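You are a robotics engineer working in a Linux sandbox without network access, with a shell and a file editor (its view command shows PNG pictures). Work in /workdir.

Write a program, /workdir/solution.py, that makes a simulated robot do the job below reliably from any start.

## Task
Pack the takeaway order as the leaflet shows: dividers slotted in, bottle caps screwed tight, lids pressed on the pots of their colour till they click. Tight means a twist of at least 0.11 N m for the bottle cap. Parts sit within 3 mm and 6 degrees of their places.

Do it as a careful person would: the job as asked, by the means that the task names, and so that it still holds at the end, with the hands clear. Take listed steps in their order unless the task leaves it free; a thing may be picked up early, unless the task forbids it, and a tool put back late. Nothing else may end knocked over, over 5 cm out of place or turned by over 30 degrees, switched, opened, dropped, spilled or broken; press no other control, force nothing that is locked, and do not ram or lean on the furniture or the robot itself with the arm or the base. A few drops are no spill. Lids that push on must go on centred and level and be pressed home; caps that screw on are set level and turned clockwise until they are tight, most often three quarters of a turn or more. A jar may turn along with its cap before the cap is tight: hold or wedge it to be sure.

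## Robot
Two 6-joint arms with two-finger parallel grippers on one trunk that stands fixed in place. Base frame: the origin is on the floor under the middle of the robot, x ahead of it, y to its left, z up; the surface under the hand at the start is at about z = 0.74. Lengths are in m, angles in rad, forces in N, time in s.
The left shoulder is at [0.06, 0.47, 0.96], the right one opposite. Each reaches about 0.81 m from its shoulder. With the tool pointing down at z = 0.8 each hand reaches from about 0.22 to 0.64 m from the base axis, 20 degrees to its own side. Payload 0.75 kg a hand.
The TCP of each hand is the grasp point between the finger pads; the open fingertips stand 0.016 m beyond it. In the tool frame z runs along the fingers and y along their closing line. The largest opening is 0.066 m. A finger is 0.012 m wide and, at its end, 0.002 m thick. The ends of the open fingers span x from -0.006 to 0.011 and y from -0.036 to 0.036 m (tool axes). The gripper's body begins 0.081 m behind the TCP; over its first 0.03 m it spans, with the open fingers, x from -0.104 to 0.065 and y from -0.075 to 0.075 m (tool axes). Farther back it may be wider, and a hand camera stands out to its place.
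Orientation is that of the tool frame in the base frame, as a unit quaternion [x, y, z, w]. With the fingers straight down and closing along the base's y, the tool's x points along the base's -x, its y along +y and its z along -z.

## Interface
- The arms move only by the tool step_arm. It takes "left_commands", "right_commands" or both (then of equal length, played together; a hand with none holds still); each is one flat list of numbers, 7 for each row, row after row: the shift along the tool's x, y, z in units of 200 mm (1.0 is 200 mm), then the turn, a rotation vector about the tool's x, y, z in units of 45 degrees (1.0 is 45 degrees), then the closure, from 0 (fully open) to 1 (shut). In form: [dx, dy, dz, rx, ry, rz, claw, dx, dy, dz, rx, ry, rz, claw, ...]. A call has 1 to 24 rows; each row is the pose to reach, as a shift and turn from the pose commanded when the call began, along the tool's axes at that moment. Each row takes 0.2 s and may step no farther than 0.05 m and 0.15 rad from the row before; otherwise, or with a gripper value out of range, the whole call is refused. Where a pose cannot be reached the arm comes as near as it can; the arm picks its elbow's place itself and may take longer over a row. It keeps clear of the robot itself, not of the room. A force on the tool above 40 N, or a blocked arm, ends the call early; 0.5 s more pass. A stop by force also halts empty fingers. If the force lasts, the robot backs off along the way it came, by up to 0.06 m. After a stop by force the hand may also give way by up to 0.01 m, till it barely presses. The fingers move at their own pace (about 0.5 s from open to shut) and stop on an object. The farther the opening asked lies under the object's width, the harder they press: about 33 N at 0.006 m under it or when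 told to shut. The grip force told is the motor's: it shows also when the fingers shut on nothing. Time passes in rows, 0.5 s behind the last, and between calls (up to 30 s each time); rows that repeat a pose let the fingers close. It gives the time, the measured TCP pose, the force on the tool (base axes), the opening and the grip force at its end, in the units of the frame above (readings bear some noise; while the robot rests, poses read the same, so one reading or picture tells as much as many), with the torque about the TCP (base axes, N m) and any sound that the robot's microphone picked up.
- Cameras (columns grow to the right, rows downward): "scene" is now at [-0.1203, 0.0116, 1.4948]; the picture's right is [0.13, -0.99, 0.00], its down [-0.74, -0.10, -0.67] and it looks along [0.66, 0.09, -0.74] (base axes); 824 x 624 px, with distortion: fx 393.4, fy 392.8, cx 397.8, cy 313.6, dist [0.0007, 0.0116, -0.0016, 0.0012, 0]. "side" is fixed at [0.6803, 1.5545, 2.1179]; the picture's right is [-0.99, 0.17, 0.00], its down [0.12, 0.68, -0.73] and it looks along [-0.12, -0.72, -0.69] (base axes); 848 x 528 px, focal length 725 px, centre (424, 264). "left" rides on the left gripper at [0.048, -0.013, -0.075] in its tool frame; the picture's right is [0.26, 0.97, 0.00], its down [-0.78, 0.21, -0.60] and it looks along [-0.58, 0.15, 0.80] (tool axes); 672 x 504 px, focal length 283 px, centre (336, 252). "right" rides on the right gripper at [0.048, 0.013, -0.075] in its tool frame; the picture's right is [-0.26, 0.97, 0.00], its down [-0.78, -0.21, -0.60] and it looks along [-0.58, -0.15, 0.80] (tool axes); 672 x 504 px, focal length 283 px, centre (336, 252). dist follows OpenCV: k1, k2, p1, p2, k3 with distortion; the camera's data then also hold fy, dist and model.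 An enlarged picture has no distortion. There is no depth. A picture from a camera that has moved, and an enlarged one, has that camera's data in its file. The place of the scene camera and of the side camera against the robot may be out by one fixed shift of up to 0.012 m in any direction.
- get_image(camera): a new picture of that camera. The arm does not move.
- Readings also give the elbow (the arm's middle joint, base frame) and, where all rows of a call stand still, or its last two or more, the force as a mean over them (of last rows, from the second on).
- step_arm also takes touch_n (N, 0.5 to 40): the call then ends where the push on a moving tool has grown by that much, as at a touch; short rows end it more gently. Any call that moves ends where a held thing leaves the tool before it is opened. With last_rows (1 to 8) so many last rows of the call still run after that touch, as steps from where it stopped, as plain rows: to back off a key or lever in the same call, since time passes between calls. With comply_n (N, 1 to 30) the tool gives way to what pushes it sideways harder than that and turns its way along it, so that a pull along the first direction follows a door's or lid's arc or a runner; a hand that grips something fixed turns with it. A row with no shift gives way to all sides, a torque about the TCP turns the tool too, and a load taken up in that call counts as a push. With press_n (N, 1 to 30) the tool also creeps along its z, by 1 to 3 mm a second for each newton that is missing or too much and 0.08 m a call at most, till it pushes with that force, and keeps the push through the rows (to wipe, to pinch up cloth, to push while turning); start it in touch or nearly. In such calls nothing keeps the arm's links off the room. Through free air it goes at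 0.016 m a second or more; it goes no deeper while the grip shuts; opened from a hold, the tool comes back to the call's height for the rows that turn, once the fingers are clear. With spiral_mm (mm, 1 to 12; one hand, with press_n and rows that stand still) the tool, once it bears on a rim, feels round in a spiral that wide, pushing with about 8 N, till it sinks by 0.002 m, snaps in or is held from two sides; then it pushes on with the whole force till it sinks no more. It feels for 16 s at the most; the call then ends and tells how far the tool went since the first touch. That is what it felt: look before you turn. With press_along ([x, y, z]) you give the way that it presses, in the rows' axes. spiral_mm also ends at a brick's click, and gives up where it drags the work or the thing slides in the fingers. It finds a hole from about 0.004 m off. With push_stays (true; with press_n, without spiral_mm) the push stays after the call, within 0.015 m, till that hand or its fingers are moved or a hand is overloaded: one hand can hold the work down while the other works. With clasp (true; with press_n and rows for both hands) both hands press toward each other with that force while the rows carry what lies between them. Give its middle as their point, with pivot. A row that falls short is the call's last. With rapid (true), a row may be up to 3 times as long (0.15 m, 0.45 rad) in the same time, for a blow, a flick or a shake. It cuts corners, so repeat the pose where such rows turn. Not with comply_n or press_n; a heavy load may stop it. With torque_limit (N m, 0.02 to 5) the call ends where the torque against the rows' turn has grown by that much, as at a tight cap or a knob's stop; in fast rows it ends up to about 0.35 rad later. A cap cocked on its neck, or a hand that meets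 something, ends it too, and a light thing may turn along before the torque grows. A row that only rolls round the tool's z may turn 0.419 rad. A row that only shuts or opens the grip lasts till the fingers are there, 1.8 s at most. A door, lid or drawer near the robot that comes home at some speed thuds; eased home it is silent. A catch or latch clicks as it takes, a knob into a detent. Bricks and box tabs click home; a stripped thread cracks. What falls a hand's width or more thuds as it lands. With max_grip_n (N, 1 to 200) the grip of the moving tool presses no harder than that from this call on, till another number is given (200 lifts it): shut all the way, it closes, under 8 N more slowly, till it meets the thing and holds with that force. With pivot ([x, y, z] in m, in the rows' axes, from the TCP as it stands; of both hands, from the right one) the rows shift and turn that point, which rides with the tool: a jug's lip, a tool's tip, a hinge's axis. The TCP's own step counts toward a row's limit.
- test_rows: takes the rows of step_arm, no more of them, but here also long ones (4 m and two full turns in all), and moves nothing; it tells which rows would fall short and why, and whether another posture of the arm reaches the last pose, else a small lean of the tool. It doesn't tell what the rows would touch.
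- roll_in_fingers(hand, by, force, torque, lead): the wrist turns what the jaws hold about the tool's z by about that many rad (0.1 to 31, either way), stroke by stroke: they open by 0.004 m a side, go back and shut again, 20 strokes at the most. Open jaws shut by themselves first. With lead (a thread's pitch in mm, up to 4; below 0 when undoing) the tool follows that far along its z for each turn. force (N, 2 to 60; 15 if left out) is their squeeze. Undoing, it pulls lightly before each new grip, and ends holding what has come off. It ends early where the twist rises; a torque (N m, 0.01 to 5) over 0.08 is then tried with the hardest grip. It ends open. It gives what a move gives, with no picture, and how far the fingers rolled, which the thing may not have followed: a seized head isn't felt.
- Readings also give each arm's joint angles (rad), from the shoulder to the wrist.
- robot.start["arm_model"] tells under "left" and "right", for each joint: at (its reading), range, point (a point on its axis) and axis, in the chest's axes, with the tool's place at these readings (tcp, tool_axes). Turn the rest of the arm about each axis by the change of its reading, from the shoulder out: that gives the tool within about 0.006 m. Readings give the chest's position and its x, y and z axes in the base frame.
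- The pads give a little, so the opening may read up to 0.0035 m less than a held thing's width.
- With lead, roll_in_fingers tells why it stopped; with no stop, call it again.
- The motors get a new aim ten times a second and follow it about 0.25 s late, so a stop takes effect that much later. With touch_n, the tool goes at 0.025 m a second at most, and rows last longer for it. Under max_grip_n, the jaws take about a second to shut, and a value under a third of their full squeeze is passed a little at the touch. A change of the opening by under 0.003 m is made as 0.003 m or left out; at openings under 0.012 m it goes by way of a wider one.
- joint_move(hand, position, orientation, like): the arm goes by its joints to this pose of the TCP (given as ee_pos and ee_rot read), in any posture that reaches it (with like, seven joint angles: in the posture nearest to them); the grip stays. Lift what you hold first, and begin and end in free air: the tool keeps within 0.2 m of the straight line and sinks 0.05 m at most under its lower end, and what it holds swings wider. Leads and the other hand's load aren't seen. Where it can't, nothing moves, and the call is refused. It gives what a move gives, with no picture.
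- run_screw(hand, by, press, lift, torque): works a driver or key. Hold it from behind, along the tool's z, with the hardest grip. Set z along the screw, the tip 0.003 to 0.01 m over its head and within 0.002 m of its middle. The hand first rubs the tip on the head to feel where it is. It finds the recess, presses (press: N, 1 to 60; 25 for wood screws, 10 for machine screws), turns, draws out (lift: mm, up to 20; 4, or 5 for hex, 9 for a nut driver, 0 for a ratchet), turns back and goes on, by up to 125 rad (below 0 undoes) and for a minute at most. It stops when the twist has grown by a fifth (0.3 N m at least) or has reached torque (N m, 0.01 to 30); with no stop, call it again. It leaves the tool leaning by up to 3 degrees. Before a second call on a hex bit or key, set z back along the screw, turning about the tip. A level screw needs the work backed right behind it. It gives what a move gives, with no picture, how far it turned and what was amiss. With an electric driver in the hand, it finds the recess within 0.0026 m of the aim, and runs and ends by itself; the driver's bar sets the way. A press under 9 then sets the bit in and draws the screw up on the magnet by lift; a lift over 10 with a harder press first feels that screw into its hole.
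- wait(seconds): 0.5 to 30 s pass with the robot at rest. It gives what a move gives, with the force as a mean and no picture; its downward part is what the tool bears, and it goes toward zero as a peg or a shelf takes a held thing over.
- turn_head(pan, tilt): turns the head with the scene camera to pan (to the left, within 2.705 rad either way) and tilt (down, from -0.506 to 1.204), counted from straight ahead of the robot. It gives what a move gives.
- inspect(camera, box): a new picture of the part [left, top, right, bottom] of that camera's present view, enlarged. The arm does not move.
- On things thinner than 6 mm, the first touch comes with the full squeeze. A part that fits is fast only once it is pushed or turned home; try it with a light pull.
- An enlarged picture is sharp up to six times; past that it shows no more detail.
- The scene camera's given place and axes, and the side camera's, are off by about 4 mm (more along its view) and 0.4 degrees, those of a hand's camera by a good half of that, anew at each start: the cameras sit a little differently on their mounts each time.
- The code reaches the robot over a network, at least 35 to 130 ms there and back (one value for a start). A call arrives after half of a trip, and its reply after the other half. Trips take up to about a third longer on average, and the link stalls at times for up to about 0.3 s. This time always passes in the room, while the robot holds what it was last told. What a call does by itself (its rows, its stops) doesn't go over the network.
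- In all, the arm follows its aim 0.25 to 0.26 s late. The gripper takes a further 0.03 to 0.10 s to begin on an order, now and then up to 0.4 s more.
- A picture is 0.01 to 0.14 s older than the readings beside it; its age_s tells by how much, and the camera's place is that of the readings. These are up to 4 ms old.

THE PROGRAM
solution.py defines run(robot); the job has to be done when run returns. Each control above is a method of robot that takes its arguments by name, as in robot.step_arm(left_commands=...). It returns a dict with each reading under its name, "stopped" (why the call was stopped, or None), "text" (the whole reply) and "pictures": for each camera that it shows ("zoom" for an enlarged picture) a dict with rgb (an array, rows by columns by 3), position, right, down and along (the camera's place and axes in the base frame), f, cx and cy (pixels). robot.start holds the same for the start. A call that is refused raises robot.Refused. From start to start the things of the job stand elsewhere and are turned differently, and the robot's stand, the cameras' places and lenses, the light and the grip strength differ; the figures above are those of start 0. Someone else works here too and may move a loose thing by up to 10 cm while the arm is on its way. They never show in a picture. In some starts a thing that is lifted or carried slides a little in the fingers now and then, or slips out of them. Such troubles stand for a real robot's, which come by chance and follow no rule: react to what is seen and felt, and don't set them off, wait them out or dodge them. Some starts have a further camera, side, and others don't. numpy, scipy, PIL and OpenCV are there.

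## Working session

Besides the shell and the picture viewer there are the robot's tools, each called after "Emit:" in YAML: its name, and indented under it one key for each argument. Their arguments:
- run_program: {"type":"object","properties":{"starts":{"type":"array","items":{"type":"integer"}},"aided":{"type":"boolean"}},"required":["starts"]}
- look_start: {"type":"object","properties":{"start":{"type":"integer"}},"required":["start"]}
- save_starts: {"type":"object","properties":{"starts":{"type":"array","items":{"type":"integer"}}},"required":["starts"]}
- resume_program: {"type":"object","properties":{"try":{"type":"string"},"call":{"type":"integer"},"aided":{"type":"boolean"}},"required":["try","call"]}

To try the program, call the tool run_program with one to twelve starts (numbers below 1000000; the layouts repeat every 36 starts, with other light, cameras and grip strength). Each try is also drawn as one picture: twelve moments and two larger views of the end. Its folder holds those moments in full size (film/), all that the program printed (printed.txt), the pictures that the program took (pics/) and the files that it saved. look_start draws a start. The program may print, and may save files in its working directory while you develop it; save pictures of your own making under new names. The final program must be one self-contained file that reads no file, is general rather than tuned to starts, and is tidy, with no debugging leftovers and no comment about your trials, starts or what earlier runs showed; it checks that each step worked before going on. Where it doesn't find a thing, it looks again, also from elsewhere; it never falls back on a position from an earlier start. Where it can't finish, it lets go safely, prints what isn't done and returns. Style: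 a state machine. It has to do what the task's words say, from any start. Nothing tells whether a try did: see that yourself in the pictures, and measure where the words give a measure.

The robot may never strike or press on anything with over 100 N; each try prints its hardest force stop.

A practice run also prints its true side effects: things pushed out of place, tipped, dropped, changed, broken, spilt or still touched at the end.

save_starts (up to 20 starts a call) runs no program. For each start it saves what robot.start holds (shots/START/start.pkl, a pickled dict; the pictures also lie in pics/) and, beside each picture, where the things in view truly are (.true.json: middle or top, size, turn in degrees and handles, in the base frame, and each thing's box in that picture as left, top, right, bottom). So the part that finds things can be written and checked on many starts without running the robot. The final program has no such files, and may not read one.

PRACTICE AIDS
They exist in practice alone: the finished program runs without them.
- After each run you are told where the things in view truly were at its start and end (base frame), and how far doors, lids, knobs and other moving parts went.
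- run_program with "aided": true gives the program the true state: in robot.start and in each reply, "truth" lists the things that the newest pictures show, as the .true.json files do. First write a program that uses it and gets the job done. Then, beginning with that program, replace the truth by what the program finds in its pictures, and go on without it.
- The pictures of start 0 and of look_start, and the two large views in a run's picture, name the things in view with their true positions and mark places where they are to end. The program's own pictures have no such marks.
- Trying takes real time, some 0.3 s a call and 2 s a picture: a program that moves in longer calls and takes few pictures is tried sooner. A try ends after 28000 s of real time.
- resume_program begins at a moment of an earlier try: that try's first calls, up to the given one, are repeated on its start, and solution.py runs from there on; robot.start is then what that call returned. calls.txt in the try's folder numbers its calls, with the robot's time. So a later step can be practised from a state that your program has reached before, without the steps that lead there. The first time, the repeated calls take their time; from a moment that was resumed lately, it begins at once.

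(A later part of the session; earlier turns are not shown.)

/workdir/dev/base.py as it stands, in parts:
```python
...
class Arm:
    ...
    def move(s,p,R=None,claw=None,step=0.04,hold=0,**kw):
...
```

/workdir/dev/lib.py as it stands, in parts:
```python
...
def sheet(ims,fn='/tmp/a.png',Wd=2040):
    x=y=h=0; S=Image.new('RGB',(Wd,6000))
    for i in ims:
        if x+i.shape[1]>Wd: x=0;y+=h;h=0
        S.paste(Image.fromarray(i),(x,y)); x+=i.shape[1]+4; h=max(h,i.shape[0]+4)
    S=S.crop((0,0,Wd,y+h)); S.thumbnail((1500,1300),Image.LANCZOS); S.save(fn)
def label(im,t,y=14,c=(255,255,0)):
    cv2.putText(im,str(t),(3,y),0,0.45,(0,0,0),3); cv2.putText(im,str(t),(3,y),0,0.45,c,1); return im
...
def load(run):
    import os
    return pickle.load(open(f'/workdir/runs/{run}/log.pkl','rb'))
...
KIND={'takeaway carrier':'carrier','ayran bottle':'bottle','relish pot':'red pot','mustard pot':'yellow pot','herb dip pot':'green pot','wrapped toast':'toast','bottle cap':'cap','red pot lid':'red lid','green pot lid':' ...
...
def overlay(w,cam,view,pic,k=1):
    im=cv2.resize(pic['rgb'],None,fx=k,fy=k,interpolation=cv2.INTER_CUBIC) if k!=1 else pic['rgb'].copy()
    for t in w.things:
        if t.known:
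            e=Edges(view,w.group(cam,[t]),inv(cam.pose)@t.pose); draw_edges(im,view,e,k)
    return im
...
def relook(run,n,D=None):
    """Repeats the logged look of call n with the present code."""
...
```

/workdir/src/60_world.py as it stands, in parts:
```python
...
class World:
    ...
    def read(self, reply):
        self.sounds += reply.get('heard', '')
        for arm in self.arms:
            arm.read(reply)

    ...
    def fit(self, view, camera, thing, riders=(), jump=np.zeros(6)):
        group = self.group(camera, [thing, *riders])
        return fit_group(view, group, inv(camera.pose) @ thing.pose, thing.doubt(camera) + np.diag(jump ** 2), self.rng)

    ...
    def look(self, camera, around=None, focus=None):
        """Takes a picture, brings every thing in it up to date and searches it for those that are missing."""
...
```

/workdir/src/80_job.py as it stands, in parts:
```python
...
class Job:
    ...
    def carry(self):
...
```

Emit:
run_program:
  starts: [37,38,39,40,41,42,44,45,50,51,52,53]
  aided: true

```text
start 37: the program ran to its end; ended at 1316 s after 964 calls; force stops 0; side effects: none; picture: runs/026_start37/film.png
truly, at the start (base frame, m): takeaway carrier middle [0.436, 0.111, 0.757], turned 68.0 degrees; long divider middle [0.457, -0.25, 0.766], turned -81.0 degrees; short divider middle [0.377, -0.262, 0.766], turned -81.0 degrees; short divider middle [0.417, -0.256, 0.766], turned -81.0 degrees; ayran bottle middle [0.646, 0.246, 0.8], turned 55.0 degrees; ayran bottle middle [0.685, 0.366, 0.8], turned -28.0 degrees; ayran bottle middle [0.571, 0.547, 0.8], turned -49.0 degrees; relish pot middle [0.648, -0.111, 0.766], turned 118.0 degrees; mustard pot middle [0.674, -0.354, 0.766], turned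 179.0 degrees; herb dip pot middle [0.533, -0.097, 0.766], turned 132.0 degrees; wrapped toast middle [0.542, 0.39, 0.78], turned -94.0 degrees; wrapped toast middle [0.386, 0.367, 0.78], turned -8.0 degrees; bottle cap middle [0.475, 0.443, 0.747], turned 112.0 degrees; bottle cap middle [0.308, 0.442, 0.747], turned 19.0 degrees; bottle cap middle [0.372, 0.5, 0.747], turned -167.0 degrees; red pot lid middle [0.548, -0.265, 0.745], turned -163.0 degrees
truly, at the end (base frame, m): takeaway carrier middle [0.431, 0.112, 0.757], turned 67.0 degrees; long divider middle [0.431, 0.113, 0.762], turned -113.0 degrees; short divider middle [0.443, 0.142, 0.762], turned 157.0 degrees; short divider middle [0.418, 0.083, 0.762], turned 157.0 degrees; ayran bottle middle [0.487, 0.159, 0.803], turned -27.0 degrees; ayran bottle middle [0.462, 0.099, 0.803], turned 158.0 degrees; ayran bottle middle [0.435, 0.038, 0.803], turned 153.0 degrees; relish pot middle [0.427, 0.186, 0.769], turned 62.0 degrees; mustard pot middle [0.4, 0.125, 0.769], turned -172.0 degrees; herb dip pot middle [0.376, 0.065, 0.769], turned 139.0 degrees; wrapped toast middle [0.475, 0.22, 0.783], turned -23.0 degrees; wrapped toast middle [0.386, 0.005, 0.783], turned -23.0 degrees; bottle cap middle [0.435, 0.038, 0.859], turned -166.0 degrees; bottle cap middle [0.487, 0.159, 0.859], turned 161.0 degrees; bottle cap middle [0.462, 0.099, 0.859], turned -127.0 degrees; red pot lid middle [0.427, 0.186, 0.793], turned -41.0 degrees
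choose: no hand can get at the bottle
approach: the red lid is not where it was
The order is packed.
true lr1.0 sr0.7 sr1.0 tt1.7 tt1.0 be0.7 be1.1 be1.6 cp0.7/z-5 cp1.1/z-5 cp1.6/z-5 rt1.6 yt1.1 gt0.3 rd1.6
calls 964 clock 1313.6 done 17

start 38: the program ran to its end; ended at 1055 s after 752 calls; force stops 0; side effects: none; picture: runs/026_start38/film.png
truly, at the start (base frame, m): takeaway carrier middle [0.395, 0.096, 0.757], turned 152.0 degrees; long divider middle [0.316, -0.21, 0.766], turned -89.0 degrees; short divider middle [0.236, -0.211, 0.766], turned -89.0 degrees; short divider middle [0.276, -0.211, 0.766], turned -89.0 degrees; ayran bottle middle [0.391, 0.339, 0.8], turned -87.0 degrees; ayran bottle middle [0.538, 0.324, 0.8], turned 34.0 degrees; ayran bottle middle [0.284, 0.336, 0.8], turned 139.0 degrees; relish pot middle [0.591, -0.301, 0.766], turned 13.0 degrees; mustard pot middle [0.623, -0.175, 0.766], turned -179.0 degrees; herb dip pot middle [0.511, -0.205, 0.766], turned -105.0 degrees; wrapped toast middle [0.415, 0.526, 0.78], turned 67.0 degrees; wrapped toast middle [0.324, 0.26, 0.78], turned -174.0 degrees; bottle cap middle [0.643, 0.416, 0.747], turned -56.0 degrees; bottle cap middle [0.456, 0.419, 0.747], turned 87.0 degrees; bottle cap middle [0.268, 0.433, 0.747], turned -77.0 degrees; red pot lid middle [0.419, -0.219, 0.745], turned -89.0 degrees
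truly, at the end (base frame, m): takeaway carrier middle [0.394, 0.09, 0.757], turned 152.0 degrees; long divider middle [0.394, 0.091, 0.762], turned -28.0 degrees; short divider middle [0.365, 0.106, 0.762], turned -118.0 degrees; short divider middle [0.423, 0.075, 0.762], turned -119.0 degrees; ayran bottle middle [0.352, 0.151, 0.803], turned -162.0 degrees; ayran bottle middle [0.411, 0.119, 0.803], turned -19.0 degrees; ayran bottle middle [0.467, 0.088, 0.803], turned 55.0 degrees; relish pot middle [0.321, 0.093, 0.769], turned 102.0 degrees; mustard pot middle [0.379, 0.062, 0.769], turned 170.0 degrees; herb dip pot middle [0.436, 0.03, 0.769], turned -118.0 degrees; wrapped toast middle [0.291, 0.145, 0.783], turned -118.0 degrees; wrapped toast middle [0.497, 0.036, 0.783], turned 62.0 degrees; bottle cap middle [0.352, 0.151, 0.859], turned 39.0 degrees; bottle cap middle [0.467, 0.088, 0.859], turned 169.0 degrees; bottle cap middle [0.411, 0.119, 0.859], turned 45.0 degrees; red pot lid middle [0.321, 0.093, 0.794], turned -41.0 degrees
The order is packed.
true lr1.0 sr0.8 sr0.4 tt0.3 tt1.0 be1.8 be1.8 be0.4 cp1.8/z-5 cp1.8/z-5 cp0.4/z-5 rt1.2 yt0.7 gt0.8 rd1.2
calls 752 clock 1052.2 done 17

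start 39: the program ran to its end; ended at 1765 s after 1249 calls; force stops 2, the hardest at 40 N; side effects: to short is still touched; picture: runs/026_start39/film.png
truly, at the start (base frame, m): takeaway carrier middle [0.498, 0.028, 0.757], turned -90.0 degrees; long divider middle [0.332, -0.189, 0.766], turned -98.0 degrees; short divider middle [0.253, -0.178, 0.766], turned -98.0 degrees; short divider middle [0.293, -0.183, 0.766], turned -98.0 degrees; ayran bottle middle [0.499, 0.389, 0.8], turned -86.0 degrees; ayran bottle middle [0.42, 0.488, 0.8], turned 65.0 degrees; ayran bottle middle [0.386, 0.347, 0.8], turned -77.0 degrees; relish pot middle [0.478, -0.338, 0.766], turned -89.0 degrees; mustard pot middle [0.529, -0.22, 0.766], turned 69.0 degrees; herb dip pot middle [0.347, -0.438, 0.766], turned -1.0 degrees; wrapped toast middle [0.284, 0.335, 0.78], turned 86.0 degrees; wrapped toast middle [0.646, 0.464, 0.78], turned 51.0 degrees; bottle cap middle [0.376, 0.173, 0.747], turned -108.0 degrees; bottle cap middle [0.357, 0.033, 0.747], turned 96.0 degrees; bottle cap middle [0.245, 0.528, 0.747], turned 62.0 degrees; red pot lid middle [0.425, -0.259, 0.745], turned -79.0 degrees
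truly, at the end (base frame, m): takeaway carrier middle [0.498, 0.026, 0.757], turned -92.0 degrees; long divider middle [0.491, 0.026, 0.769], turned 92.0 degrees; short divider middle [0.493, 0.058, 0.782], turned 4.0 degrees; short divider middle [0.496, -0.007, 0.79], turned 178.0 degrees; ayran bottle middle [0.526, -0.04, 0.803], turned 166.0 degrees; ayran bottle middle [0.53, 0.031, 0.803], turned -47.0 degrees; ayran bottle middle [0.533, 0.09, 0.803], turned -118.0 degrees; relish pot middle [0.478, -0.338, 0.766], turned -89.0 degrees; mustard pot middle [0.529, -0.22, 0.766], turned 69.0 degrees; herb dip pot middle [0.347, -0.438, 0.766], turned -1.0 degrees; wrapped toast middle [0.493, -0.09, 0.783], turned -2.0 degrees; wrapped toast middle [0.502, 0.143, 0.783], turned -2.0 degrees; bottle cap middle [0.526, -0.04, 0.859], turned -86.0 degrees; bottle cap middle [0.53, 0.031, 0.859], turned -127.0 degrees; bottle cap middle [0.245, 0.528, 0.747], turned 62.0 degrees; red pot lid middle [0.425, -0.259, 0.745], turned -79.0 degrees
check: the cap does not show where it was left
check: the cap does not show where it was left
screw: the hand has met something hard
approach: the short divider is not where it was
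choose: no hand can get at the long divider
choose: no hand can get at the long divider
choose: no hand can get at the long divider
choose: no hand can get at the long divider
slant_in: the carrier is not where it was
true lr7.0/y4/t5 sr6.2/y6/t11/z9 tt0.1 tt1.3 be0.3 be6.2 be2.2 cp6.2/z-5 cp2.2/z-5
calls 1249 clock 1758.4 done 6

start 40: the program ran to its end; ended at 1661 s after 1225 calls; force stops 0; side effects: none; picture: runs/026_start40/film.png
truly, at the start (base frame, m): takeaway carrier middle [0.499, 0.131, 0.757], turned -83.0 degrees; long divider middle [0.382, -0.182, 0.766], turned -96.0 degrees; short divider middle [0.303, -0.173, 0.766], turned -96.0 degrees; short divider middle [0.343, -0.177, 0.766], turned -96.0 degrees; ayran bottle middle [0.536, 0.322, 0.8], turned 87.0 degrees; ayran bottle middle [0.632, 0.129, 0.8], turned 152.0 degrees; ayran bottle middle [0.535, 0.619, 0.8], turned 163.0 degrees; relish pot middle [0.635, -0.406, 0.766], turned 121.0 degrees; mustard pot middle [0.579, -0.083, 0.766], turned 173.0 degrees; herb dip pot middle [0.519, -0.258, 0.766], turned -66.0 degrees; wrapped toast middle [0.352, 0.331, 0.78], turned -161.0 degrees; wrapped toast middle [0.388, 0.512, 0.78], turned -139.0 degrees; bottle cap middle [0.392, 0.426, 0.747], turned 90.0 degrees; bottle cap middle [0.374, 0.257, 0.747], turned 126.0 degrees; bottle cap middle [0.296, 0.453, 0.747], turned 166.0 degrees; red pot lid middle [0.366, -0.027, 0.745], turned 9.0 degrees
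truly, at the end (base frame, m): takeaway carrier middle [0.497, 0.131, 0.757], turned -84.0 degrees; long divider middle [0.496, 0.131, 0.762], turned -84.0 degrees; short divider middle [0.493, 0.163, 0.762], turned 6.0 degrees; short divider middle [0.5, 0.099, 0.762], turned 6.0 degrees; ayran bottle middle [0.529, 0.135, 0.803], turned 27.0 degrees; ayran bottle middle [0.522, 0.199, 0.803], turned 46.0 degrees; ayran bottle middle [0.536, 0.069, 0.803], turned -52.0 degrees; relish pot middle [0.458, 0.192, 0.769], turned 179.0 degrees; mustard pot middle [0.464, 0.127, 0.769], turned -135.0 degrees; herb dip pot middle [0.472, 0.062, 0.769], turned 25.0 degrees; wrapped toast middle [0.507, 0.015, 0.783], turned 6.0 degrees; wrapped toast middle [0.485, 0.246, 0.783], turned -174.0 degrees; bottle cap middle [0.536, 0.069, 0.859], turned 123.0 degrees; bottle cap middle [0.522, 0.199, 0.859], turned -125.0 degrees; bottle cap middle [0.529, 0.135, 0.859], turned -132.0 degrees; red pot lid middle [0.458, 0.192, 0.793], turned 60.0 degrees
approach: the green pot is not where it was
check: the green lid does not show where it was left
The order is packed.
true lr1.0 sr0.7 sr0.5 tt1.4 tt2.3 be0.5 be0.7 be0.8 cp0.5/z-5 cp0.7/z-5 cp0.8/z-5 rt0.3 yt0.9 gt1.1 rd0.3
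calls 1225 clock 1659.1 done 17

start 41: the program ran to its end; ended at 1137 s after 813 calls; force stops 0; side effects: none; picture: runs/026_start41/film.png
truly, at the start (base frame, m): takeaway carrier middle [0.369, 0.168, 0.757], turned 15.0 degrees; long divider middle [0.314, -0.222, 0.766], turned -97.0 degrees; short divider middle [0.234, -0.213, 0.766], turned -97.0 degrees; short divider middle [0.274, -0.217, 0.766], turned -97.0 degrees; ayran bottle middle [0.528, 0.333, 0.8], turned 36.0 degrees; ayran bottle middle [0.362, 0.598, 0.8], turned -150.0 degrees; ayran bottle middle [0.588, 0.137, 0.8], turned -47.0 degrees; relish pot middle [0.509, -0.21, 0.766], turned 21.0 degrees; mustard pot middle [0.55, -0.028, 0.766], turned -10.0 degrees; herb dip pot middle [0.339, -0.396, 0.766], turned 95.0 degrees; wrapped toast middle [0.307, 0.358, 0.78], turned -81.0 degrees; wrapped toast middle [0.643, 0.391, 0.78], turned -155.0 degrees; bottle cap middle [0.467, 0.467, 0.747], turned -122.0 degrees; bottle cap middle [0.393, 0.467, 0.747], turned 150.0 degrees; bottle cap middle [0.56, 0.544, 0.747], turned -142.0 degrees; red pot lid middle [0.26, -0.038, 0.745], turned 162.0 degrees
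truly, at the end (base frame, m): takeaway carrier middle [0.37, 0.165, 0.757], turned 16.0 degrees; long divider middle [0.37, 0.165, 0.762], turned -164.0 degrees; short divider middle [0.401, 0.174, 0.762], turned -74.0 degrees; short divider middle [0.338, 0.156, 0.762], turned 107.0 degrees; ayran bottle middle [0.425, 0.214, 0.803], turned 17.0 degrees; ayran bottle middle [0.298, 0.179, 0.803], turned 122.0 degrees; ayran bottle middle [0.36, 0.196, 0.803], turned -118.0 degrees; relish pot middle [0.316, 0.116, 0.769], turned -21.0 degrees; mustard pot middle [0.379, 0.135, 0.769], turned 1.0 degrees; herb dip pot middle [0.442, 0.153, 0.769], turned 166.0 degrees; wrapped toast middle [0.481, 0.198, 0.783], turned -74.0 degrees; wrapped toast middle [0.257, 0.132, 0.783], turned 106.0 degrees; bottle cap middle [0.36, 0.196, 0.859], turned -95.0 degrees; bottle cap middle [0.298, 0.179, 0.859], turned -131.0 degrees; bottle cap middle [0.425, 0.214, 0.859], turned -28.0 degrees; red pot lid middle [0.317, 0.116, 0.794], turned 135.0 degrees
choose: no hand can get at the short divider
carry: stopped in row 7 (right hand): the held thing left the tool; the commanded pose is now the measured one
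The order is packed.
true lr0.0 sr0.8 sr0.2 tt0.9 tt1.6 be0.9 be1.1 be1.5 cp0.9/z-5 cp1.1/z-5 cp1.5/z-5 rt0.5 yt1.2 gt1.4 rd0.5
calls 813 clock 1133.8 done 17

start 42: the program ran to its end; ended at 1517 s after 1109 calls; force stops 0; side effects: none; picture: runs/026_start42/film.png
truly, at the start (base frame, m): takeaway carrier middle [0.433, -0.006, 0.757], turned -86.0 degrees; long divider middle [0.328, -0.281, 0.766], turned -88.0 degrees; short divider middle [0.248, -0.285, 0.766], turned -88.0 degrees; short divider middle [0.288, -0.283, 0.766], turned -88.0 degrees; ayran bottle middle [0.533, 0.249, 0.8], turned -108.0 degrees; ayran bottle middle [0.594, 0.148, 0.8], turned 123.0 degrees; ayran bottle middle [0.708, 0.345, 0.8], turned 41.0 degrees; relish pot middle [0.419, -0.339, 0.766], turned -151.0 degrees; mustard pot middle [0.581, -0.148, 0.766], turned -45.0 degrees; herb dip pot middle [0.457, -0.228, 0.766], turned 101.0 degrees; wrapped toast middle [0.384, 0.274, 0.78], turned 180.0 degrees; wrapped toast middle [0.413, 0.429, 0.78], turned 159.0 degrees; bottle cap middle [0.37, 0.175, 0.747], turned 83.0 degrees; bottle cap middle [0.308, -0.016, 0.747], turned -79.0 degrees; bottle cap middle [0.309, 0.122, 0.747], turned 29.0 degrees; red pot lid middle [0.307, -0.084, 0.745], turned -2.0 degrees
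truly, at the end (base frame, m): takeaway carrier middle [0.428, -0.004, 0.757], turned -87.0 degrees; long divider middle [0.428, -0.004, 0.762], turned -87.0 degrees; short divider middle [0.426, 0.028, 0.762], turned 3.0 degrees; short divider middle [0.43, -0.037, 0.762], turned -180.0 degrees; ayran bottle middle [0.462, -0.002, 0.803], turned 179.0 degrees; ayran bottle middle [0.464, -0.068, 0.803], turned -132.0 degrees; ayran bottle middle [0.458, 0.063, 0.803], turned -83.0 degrees; relish pot middle [0.393, 0.058, 0.769], turned -80.0 degrees; mustard pot middle [0.396, -0.007, 0.769], turned -29.0 degrees; herb dip pot middle [0.4, -0.072, 0.769], turned 28.0 degrees; wrapped toast middle [0.421, 0.112, 0.783], turned -177.0 degrees; wrapped toast middle [0.435, -0.12, 0.783], turned 3.0 degrees; bottle cap middle [0.458, 0.063, 0.859], turned -161.0 degrees; bottle cap middle [0.462, -0.002, 0.859], turned 43.0 degrees; bottle cap middle [0.464, -0.068, 0.859], turned -25.0 degrees; red pot lid middle [0.393, 0.058, 0.793], turned -17.0 degrees
grip: stopped in row 3 (right hand): the held thing left the tool; the commanded pose is now the measured one
The order is packed.
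true lr0.0 sr0.5 sr0.6/y-3 tt1.2 tt1.2 be1.0 be1.6 be0.8 cp1.0/z-5 cp1.6/z-5 cp0.8/z-5 rt1.5 yt1.4 gt1.7 rd1.5
calls 1109 clock 1514.1 done 17

start 44: the program ran to its end; ended at 264 s after 211 calls; force stops 1, the hardest at 40 N; side effects: to toast is still touched; picture: runs/026_start44/film.png
truly, at the start (base frame, m): takeaway carrier middle [0.484, 0.068, 0.757], turned 15.0 degrees; long divider middle [0.459, -0.156, 0.766], turned -71.0 degrees; short divider middle [0.383, -0.181, 0.766], turned -71.0 degrees; short divider middle [0.421, -0.168, 0.766], turned -71.0 degrees; ayran bottle middle [0.616, 0.314, 0.8], turned -104.0 degrees; ayran bottle middle [0.524, 0.486, 0.8], turned -141.0 degrees; ayran bottle middle [0.608, 0.225, 0.8], turned -154.0 degrees; relish pot middle [0.611, -0.45, 0.766], turned -180.0 degrees; mustard pot middle [0.761, -0.364, 0.766], turned -131.0 degrees; herb dip pot middle [0.627, -0.196, 0.766], turned 173.0 degrees; wrapped toast middle [0.373, 0.333, 0.78], turned -27.0 degrees; wrapped toast middle [0.78, 0.373, 0.78], turned -112.0 degrees; bottle cap middle [0.478, 0.225, 0.747], turned -122.0 degrees; bottle cap middle [0.474, 0.406, 0.747], turned 179.0 degrees; bottle cap middle [0.485, 0.309, 0.747], turned 98.0 degrees; red pot lid middle [0.598, -0.119, 0.745], turned 179.0 degrees
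truly, at the end (base frame, m): takeaway carrier middle [0.478, 0.081, 0.757], turned 12.0 degrees; long divider middle [0.478, 0.081, 0.762], turned -168.0 degrees; short divider middle [0.446, 0.074, 0.762], turned -77.0 degrees; short divider middle [0.51, 0.088, 0.762], turned -78.0 degrees; ayran bottle middle [0.616, 0.314, 0.8], turned -104.0 degrees; ayran bottle middle [0.524, 0.486, 0.8], turned -141.0 degrees; ayran bottle middle [0.608, 0.225, 0.8], turned -154.0 degrees; relish pot middle [0.611, -0.45, 0.766], turned -180.0 degrees; mustard pot middle [0.761, -0.364, 0.766], turned -131.0 degrees; herb dip pot middle [0.627, -0.196, 0.766], turned 173.0 degrees; wrapped toast middle [0.591, 0.107, 0.783], turned 102.0 degrees; wrapped toast middle [0.346, 0.082, 0.833], turned -78.0 degrees; bottle cap middle [0.478, 0.225, 0.747], turned -122.0 degrees; bottle cap middle [0.474, 0.406, 0.747], turned 179.0 degrees; bottle cap middle [0.485, 0.309, 0.747], turned 98.0 degrees; red pot lid middle [0.598, -0.119, 0.745], turned 179.0 degrees
set: stopped in row 12 (left hand): the force on the tool passed its limit at 40 N (the readings are from after the stop); the commanded pose is now the measured one
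survey: there is no free way
survey: there is no free way
survey: there is no free way
survey: there is no free way
survey: there is no free way
survey: there is no free way
survey: there is no free way
survey: there is no free way
true lr0.0 sr0.3 sr0.3 tt2.2
calls 211 clock 263.3 done 4

start 45: the program ran to its end; ended at 1234 s after 914 calls; force stops 0; side effects: none; picture: runs/026_start45/film.png
truly, at the start (base frame, m): takeaway carrier middle [0.456, 0.255, 0.757], turned -177.0 degrees; long divider middle [0.339, -0.097, 0.766], turned -91.0 degrees; short divider middle [0.259, -0.096, 0.766], turned -91.0 degrees; short divider middle [0.299, -0.097, 0.766], turned -91.0 degrees; ayran bottle middle [0.564, 0.077, 0.8], turned 3.0 degrees; ayran bottle middle [0.506, 0.448, 0.8], turned -164.0 degrees; ayran bottle middle [0.557, 0.643, 0.8], turned 52.0 degrees; relish pot middle [0.505, -0.323, 0.766], turned -10.0 degrees; mustard pot middle [0.678, -0.203, 0.766], turned 85.0 degrees; herb dip pot middle [0.572, -0.012, 0.766], turned -116.0 degrees; wrapped toast middle [0.329, 0.496, 0.78], turned 53.0 degrees; wrapped toast middle [0.329, 0.594, 0.78], turned 170.0 degrees; bottle cap middle [0.236, 0.275, 0.747], turned -171.0 degrees; bottle cap middle [0.393, 0.681, 0.747], turned 63.0 degrees; bottle cap middle [0.282, 0.707, 0.747], turned 55.0 degrees; red pot lid middle [0.418, -0.023, 0.745], turned 155.0 degrees
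truly, at the end (base frame, m): takeaway carrier middle [0.456, 0.259, 0.757], turned -177.0 degrees; long divider middle [0.456, 0.259, 0.762], turned 3.0 degrees; short divider middle [0.489, 0.26, 0.762], turned -87.0 degrees; short divider middle [0.423, 0.257, 0.762], turned -87.0 degrees; ayran bottle middle [0.456, 0.291, 0.803], turned -59.0 degrees; ayran bottle middle [0.389, 0.288, 0.803], turned -67.0 degrees; ayran bottle middle [0.52, 0.295, 0.803], turned -97.0 degrees; relish pot middle [0.393, 0.223, 0.769], turned 82.0 degrees; mustard pot middle [0.458, 0.226, 0.769], turned 139.0 degrees; herb dip pot middle [0.523, 0.229, 0.769], turned -32.0 degrees; wrapped toast middle [0.339, 0.254, 0.783], turned -88.0 degrees; wrapped toast middle [0.573, 0.265, 0.783], turned 93.0 degrees; bottle cap middle [0.389, 0.288, 0.859], turned -110.0 degrees; bottle cap middle [0.456, 0.291, 0.859], turned 78.0 degrees; bottle cap middle [0.52, 0.295, 0.859], turned 57.0 degrees; red pot lid middle [0.393, 0.223, 0.793], turned -37.0 degrees
approach: the yellow pot is not where it was
The order is packed.
true lr0.0 sr0.6 sr0.9 tt1.1 tt0.2 be0.4 be1.8 be0.8 cp0.4/z-5 cp1.8/z-5 cp0.8/z-5 rt0.3 yt0.6 gt1.0 rd0.3
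calls 914 clock 1231.9 done 17

start 50: the program ran to its end; ended at 1182 s after 860 calls; force stops 0; side effects: none; picture: runs/026_start50/film.png
truly, at the start (base frame, m): takeaway carrier middle [0.425, 0.167, 0.757], turned -90.0 degrees; long divider middle [0.311, -0.087, 0.766], turned -96.0 degrees; short divider middle [0.231, -0.079, 0.766], turned -96.0 degrees; short divider middle [0.271, -0.083, 0.766], turned -96.0 degrees; ayran bottle middle [0.575, 0.153, 0.8], turned 162.0 degrees; ayran bottle middle [0.557, 0.482, 0.8], turned -13.0 degrees; ayran bottle middle [0.448, 0.55, 0.8], turned -129.0 degrees; relish pot middle [0.68, -0.234, 0.766], turned 176.0 degrees; mustard pot middle [0.584, -0.183, 0.766], turned -123.0 degrees; herb dip pot middle [0.509, -0.053, 0.766], turned 158.0 degrees; wrapped toast middle [0.409, 0.341, 0.78], turned 178.0 degrees; wrapped toast middle [0.359, 0.438, 0.78], turned -51.0 degrees; bottle cap middle [0.266, 0.564, 0.747], turned 142.0 degrees; bottle cap middle [0.363, 0.624, 0.747], turned 1.0 degrees; bottle cap middle [0.287, 0.213, 0.747], turned 114.0 degrees; red pot lid middle [0.388, -0.13, 0.745], turned -168.0 degrees
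truly, at the end (base frame, m): takeaway carrier middle [0.418, 0.165, 0.757], turned -90.0 degrees; long divider middle [0.418, 0.164, 0.762], turned -90.0 degrees; short divider middle [0.417, 0.132, 0.762], turned 0.0 degrees; short divider middle [0.418, 0.197, 0.762], turned 0.0 degrees; ayran bottle middle [0.386, 0.165, 0.803], turned 35.0 degrees; ayran bottle middle [0.386, 0.23, 0.803], turned -170.0 degrees; ayran bottle middle [0.386, 0.101, 0.803], turned 126.0 degrees; relish pot middle [0.45, 0.1, 0.769], turned 133.0 degrees; mustard pot middle [0.45, 0.165, 0.769], turned 59.0 degrees; herb dip pot middle [0.451, 0.229, 0.769], turned -45.0 degrees; wrapped toast middle [0.418, 0.047, 0.783], turned 180.0 degrees; wrapped toast middle [0.419, 0.281, 0.783], turned 0.0 degrees; bottle cap middle [0.385, 0.101, 0.859], turned -151.0 degrees; bottle cap middle [0.386, 0.165, 0.859], turned 30.0 degrees; bottle cap middle [0.386, 0.23, 0.859], turned -91.0 degrees; red pot lid middle [0.45, 0.1, 0.793], turned 126.0 degrees
approach: the yellow pot is not where it was
carry: stopped in row 6 (right hand): the held thing left the tool; the commanded pose is now the measured one
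The order is packed.
true lr1.0 sr1.1 sr0.5 tt1.0 tt1.4 be1.1 be0.5 be0.5 cp1.1/z-5 cp0.5/z-5 cp0.5/z-5 rt0.5 yt0.5 gt1.1 rd0.5
calls 860 clock 1179.9 done 17

start 51: the program ran to its end; ended at 420 s after 349 calls; force stops 3, the hardest at 40 N; side effects: to bottle is still touched; to bottle does not stay where it was left; picture: runs/026_start51/film.png
truly, at the start (base frame, m): takeaway carrier middle [0.476, -0.064, 0.757], turned 179.0 degrees; long divider middle [0.391, -0.296, 0.766], turned -95.0 degrees; short divider middle [0.311, -0.289, 0.766], turned -95.0 degrees; short divider middle [0.351, -0.292, 0.766], turned -95.0 degrees; ayran bottle middle [0.578, 0.365, 0.8], turned 121.0 degrees; ayran bottle middle [0.644, 0.114, 0.8], turned 126.0 degrees; ayran bottle middle [0.48, 0.324, 0.8], turned -171.0 degrees; relish pot middle [0.557, -0.402, 0.766], turned 105.0 degrees; mustard pot middle [0.566, -0.225, 0.766], turned -103.0 degrees; herb dip pot middle [0.599, -0.303, 0.766], turned -90.0 degrees; wrapped toast middle [0.342, 0.217, 0.78], turned -16.0 degrees; wrapped toast middle [0.331, 0.438, 0.78], turned 42.0 degrees; bottle cap middle [0.564, 0.236, 0.747], turned 34.0 degrees; bottle cap middle [0.604, 0.526, 0.747], turned -3.0 degrees; bottle cap middle [0.461, 0.468, 0.747], turned -37.0 degrees; red pot lid middle [0.485, -0.206, 0.745], turned -80.0 degrees
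truly, at the end (base frame, m): takeaway carrier middle [0.475, -0.064, 0.757], turned 177.0 degrees; long divider middle [0.474, -0.063, 0.762], turned 177.0 degrees; short divider middle [0.507, -0.065, 0.762], turned -79.0 degrees; short divider middle [0.442, -0.062, 0.762], turned -92.0 degrees; ayran bottle middle [0.578, 0.365, 0.8], turned 121.0 degrees; ayran bottle middle [0.542, -0.035, 0.857], turned 99.0 degrees; ayran bottle middle [0.48, 0.324, 0.8], turned -171.0 degrees; relish pot middle [0.557, -0.402, 0.766], turned 105.0 degrees; mustard pot middle [0.566, -0.225, 0.766], turned -103.0 degrees; herb dip pot middle [0.599, -0.303, 0.766], turned -90.0 degrees; wrapped toast middle [0.592, -0.07, 0.783], turned -93.0 degrees; wrapped toast middle [0.358, -0.058, 0.783], turned -93.0 degrees; bottle cap middle [0.564, 0.236, 0.747], turned 34.0 degrees; bottle cap middle [0.604, 0.526, 0.747], turned -3.0 degrees; bottle cap middle [0.461, 0.468, 0.747], turned -37.0 degrees; red pot lid middle [0.485, -0.206, 0.745], turned -80.0 degrees
carry: the bottle does not show in the fingers
survey: stopped in row 3 (left hand): the force on the tool passed its limit at 40 N (the readings are from after the stop); the commanded pose is now the measured one
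survey: stopped in row 3 (left hand): the force on the tool passed its limit at 40 N (the readings are from after the stop); the commanded pose is now the measured one
survey: stopped in row 3 (left hand): the force on the tool passed its limit at 40 N (the readings are from after the stop); the commanded pose is now the measured one
carry: the bottle does not show in the fingers
carry: the bottle does not show in the fingers
carry: the bottle does not show in the fingers
carry: the bottle does not show in the fingers
carry: the bottle does not show in the fingers
true lr1.4 sr0.6 sr0.8/y14 tt0.2 tt0.2
calls 349 clock 419.5 done 5

start 52: the program ran to its end; ended at 834 s after 663 calls; force stops 0; side effects: to cap is still touched; to cap does not stay where it was left; picture: runs/026_start52/film.png
truly, at the start (base frame, m): takeaway carrier middle [0.483, 0.123, 0.757], turned 91.0 degrees; long divider middle [0.326, -0.148, 0.766], turned -93.0 degrees; short divider middle [0.246, -0.144, 0.766], turned -93.0 degrees; short divider middle [0.286, -0.146, 0.766], turned -93.0 degrees; ayran bottle middle [0.473, 0.339, 0.8], turned -91.0 degrees; ayran bottle middle [0.512, 0.588, 0.8], turned 81.0 degrees; ayran bottle middle [0.611, 0.331, 0.8], turned -176.0 degrees; relish pot middle [0.478, -0.298, 0.766], turned -101.0 degrees; mustard pot middle [0.706, -0.31, 0.766], turned -65.0 degrees; herb dip pot middle [0.595, -0.235, 0.766], turned -167.0 degrees; wrapped toast middle [0.336, 0.127, 0.78], turned 23.0 degrees; wrapped toast middle [0.277, 0.47, 0.78], turned 108.0 degrees; bottle cap middle [0.414, -0.084, 0.747], turned 156.0 degrees; bottle cap middle [0.354, 0.503, 0.747], turned -141.0 degrees; bottle cap middle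 [0.458, 0.483, 0.747], turned 60.0 degrees; red pot lid middle [0.514, -0.211, 0.745], turned -179.0 degrees
truly, at the end (base frame, m): takeaway carrier middle [0.477, 0.12, 0.757], turned 91.0 degrees; long divider middle [0.477, 0.12, 0.762], turned -89.0 degrees; short divider middle [0.478, 0.087, 0.762], turned 1.0 degrees; short divider middle [0.477, 0.153, 0.762], turned 1.0 degrees; ayran bottle middle [0.509, 0.121, 0.803], turned -168.0 degrees; ayran bottle middle [0.51, 0.055, 0.803], turned -21.0 degrees; ayran bottle middle [0.509, 0.186, 0.803], turned 144.0 degrees; relish pot middle [0.478, -0.298, 0.766], turned -101.0 degrees; mustard pot middle [0.706, -0.31, 0.766], turned -65.0 degrees; herb dip pot middle [0.595, -0.235, 0.766], turned -167.0 degrees; wrapped toast middle [0.475, 0.237, 0.783], turned 1.0 degrees; wrapped toast middle [0.48, 0.003, 0.783], turned 1.0 degrees; bottle cap middle [0.509, 0.185, 0.883], turned 156.0 degrees; bottle cap middle [0.509, 0.121, 0.859], turned -63.0 degrees; bottle cap middle [0.51, 0.055, 0.859], turned 180.0 degrees; red pot lid middle [0.514, -0.211, 0.745], turned -179.0 degrees
carry: the cap does not show in the fingers
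carry: the cap does not show in the fingers
carry: the cap does not show in the fingers
carry: the cap does not show in the fingers
carry: the cap does not show in the fingers
carry: the cap does not show in the fingers
carry: the cap does not show in the fingers
carry: the cap does not show in the fingers
carry: the cap does not show in the fingers
true lr0.0 sr0.8 sr0.7 tt0.0 tt1.0 be0.8 be0.7 be0.9 cp0.7/z-5 cp0.9/z-5
calls 663 clock 833.5 done 10

start 53: the program ran to its end; ended at 1332 s after 991 calls; force stops 0; side effects: none; picture: runs/026_start53/film.png
truly, at the start (base frame, m): takeaway carrier middle [0.412, 0.074, 0.757], turned -106.0 degrees; long divider middle [0.361, -0.268, 0.766], turned -85.0 degrees; short divider middle [0.281, -0.275, 0.766], turned -85.0 degrees; short divider middle [0.321, -0.272, 0.766], turned -85.0 degrees; ayran bottle middle [0.616, 0.145, 0.8], turned -40.0 degrees; ayran bottle middle [0.406, 0.323, 0.8], turned 175.0 degrees; ayran bottle middle [0.728, 0.379, 0.8], turned -158.0 degrees; relish pot middle [0.654, -0.373, 0.766], turned -79.0 degrees; mustard pot middle [0.642, -0.088, 0.766], turned 65.0 degrees; herb dip pot middle [0.659, -0.19, 0.766], turned 69.0 degrees; wrapped toast middle [0.574, -0.049, 0.78], turned -90.0 degrees; wrapped toast middle [0.594, 0.392, 0.78], turned -62.0 degrees; bottle cap middle [0.321, 0.441, 0.747], turned -96.0 degrees; bottle cap middle [0.563, 0.53, 0.747], turned -132.0 degrees; bottle cap middle [0.48, 0.445, 0.747], turned -14.0 degrees; red pot lid middle [0.537, -0.24, 0.745], turned -127.0 degrees
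truly, at the end (base frame, m): takeaway carrier middle [0.401, 0.077, 0.757], turned -107.0 degrees; long divider middle [0.401, 0.076, 0.762], turned -107.0 degrees; short divider middle [0.392, 0.045, 0.762], turned 163.0 degrees; short divider middle [0.41, 0.107, 0.762], turned 163.0 degrees; ayran bottle middle [0.452, 0.129, 0.803], turned -111.0 degrees; ayran bottle middle [0.413, 0.005, 0.803], turned 58.0 degrees; ayran bottle middle [0.433, 0.066, 0.803], turned 42.0 degrees; relish pot middle [0.388, 0.149, 0.769], turned -26.0 degrees; mustard pot middle [0.37, 0.086, 0.769], turned 64.0 degrees; herb dip pot middle [0.352, 0.024, 0.769], turned 148.0 degrees; wrapped toast middle [0.434, 0.188, 0.783], turned 163.0 degrees; wrapped toast middle [0.368, -0.035, 0.783], turned -17.0 degrees; bottle cap middle [0.452, 0.129, 0.859], turned 36.0 degrees; bottle cap middle [0.433, 0.066, 0.859], turned -69.0 degrees; bottle cap middle [0.413, 0.005, 0.859], turned 58.0 degrees; red pot lid middle [0.388, 0.149, 0.793], turned -159.0 degrees
The order is packed.
true lr1.0 sr1.2 sr1.0 tt1.5 tt1.2 be1.1 be1.8 be0.3 cp1.1/z-5 cp1.8/z-5 cp0.3/z-5 rt1.0 yt0.5 gt1.1 rd1.0
calls 991 clock 1330.0 done 17
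```

```bash
cd /workdir && export OMP_NUM_THREADS=1 OPENBLAS_NUM_THREADS=1 && grep -n -B6 -A3 -m1 TROUBLE runs/026_start52/notes.txt | cut -c1-130; grep -n -B6 -A12 -m1 TROUBLE runs/026_start51/notes.txt | cut -c1-130
```

```text
119- 529  671.3 SET bottle err [-0.2 -0.2  1.  -0.2  0.2  0.4] fit 61/90
120- 531  673.9 RELEASE bottle  fit 61/90
121- 532  673.9 CHECK bottle err [-0.4 -0.5  0.  -0.1 -0.  -0. ] fit 91/122
122- 532  673.9 CHOOSE cap BRING left span 0 cost 2.8 lean 29 off 0 
123- 537  681.0 APPROACH cap  fit 59/68
124- 543  686.5 GRIP cap open 35.5 inhand [ 0.2  0.2  1.5 -0.5 -0.8  0. ] fit 53/64
125: 548  693.6 TROUBLE
126- 548  693.6 CARRY cap err [ 0.4  1.9 18.4  0.1  0.1 -0. ]
127- 550  695.8 RECOVER cap 
128- 558  700.2 SURVEY cap  fit 19/19
56- 237  277.4 SET toast err [-0.2  0.4  2.5  0.1 -0.1  0.1] fit 68/102
57- 239  279.6 RELEASE toast  fit 68/102
58- 240  279.6 CHECK toast err [-0.8  0.3  0.4  0.2  0.6  0.2] fit 101/101
59- 240  279.6 CHOOSE bottle BRING left span 0 cost 3.1 lean 36 off 0 
60- 245  286.8 APPROACH bottle  fit 29/36
61- 252  294.1 GRIP bottle open 53.4 inhand [-1.3  0.3 -0.7  0.1  0.1 -0. ] fit 35/36
62: 258  301.4 TROUBLE
63- 258  301.4 CARRY bottle err [ 3.   1.5 50.8  0.1 -0.8  0.1] fit 46/112
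64- 260  303.7 RECOVER bottle  fit 46/112
65- 261  304.8 TROUBLE
66- 261  304.8 SURVEY bottle  fit 46/112
67- 263  306.4 RECOVER bottle  fit 46/112
68- 264  307.6 TROUBLE
69- 264  307.6 SURVEY bottle  fit 46/112
70- 266  309.1 RECOVER bottle  fit 46/112
71- 267  310.3 TROUBLE
72- 267  310.3 SURVEY bottle  fit 46/112
73- 269  311.9 RECOVER bottle  fit 46/112
74- 278  319.4 SURVEY bottle  fit 29/43
```

```bash
cd /workdir && export OMP_NUM_THREADS=1 OPENBLAS_NUM_THREADS=1 && python3 - <<'E'
exec(open('/workdir/dev/lib.py').read())
ims=[]
for run,ns in (('026_start52',(543,546,548)),('026_start51',(245,252,256,258))):
    D=load(run)
    for n in ns:
        if not any(l[0]==n for l in D['looks']): print('no',n); continue
        job,cam,around,pic,tr=relook(run,n,D); w=job.world; v=w.look(cam,around); t=job.move.thing
        print(run,n,t.fit and (t.fit.matched,t.fit.expected,round(t.fit.surprise,1)),(carry(t.pose,t.shape.body.middle)*1000).round(),[(x['centre'],x['tilt']) for x in tr if KIND.get(x['name'])==t.kind and norm(np.array(x['centre'])-t.position)<.1])
        ims.append(label(overlay(w,cam,v,pic),n))
sheet(ims)
E
```

```text
026_start52 543 (53, 64, np.float64(0.6)) [419. -78. 773.] [([0.414, -0.083, 0.773], 0)]
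026_start52 546 None [508. 191. 901.] [([0.506, 0.185, 0.902], 1), ([0.509, 0.121, 0.859], 0)]
026_start52 548 None [512. 193. 881.] [([0.51, 0.187, 0.882], 1), ([0.509, 0.121, 0.859], 0)]
026_start51 245 (29, 36, np.float64(0.4)) [643. 115. 800.] [([0.644, 0.114, 0.8], 0)]
026_start51 252 (35, 36, np.float64(0.6)) [639. 117. 820.] [([0.639, 0.116, 0.821], 1)]
026_start51 256 (50, 114, np.float64(1.1)) [543. -33. 854.] [([0.545, -0.036, 0.857], 1)]
026_start51 258 (46, 112, np.float64(0.0)) [544. -35. 854.] [([0.546, -0.038, 0.856], 4)]
```

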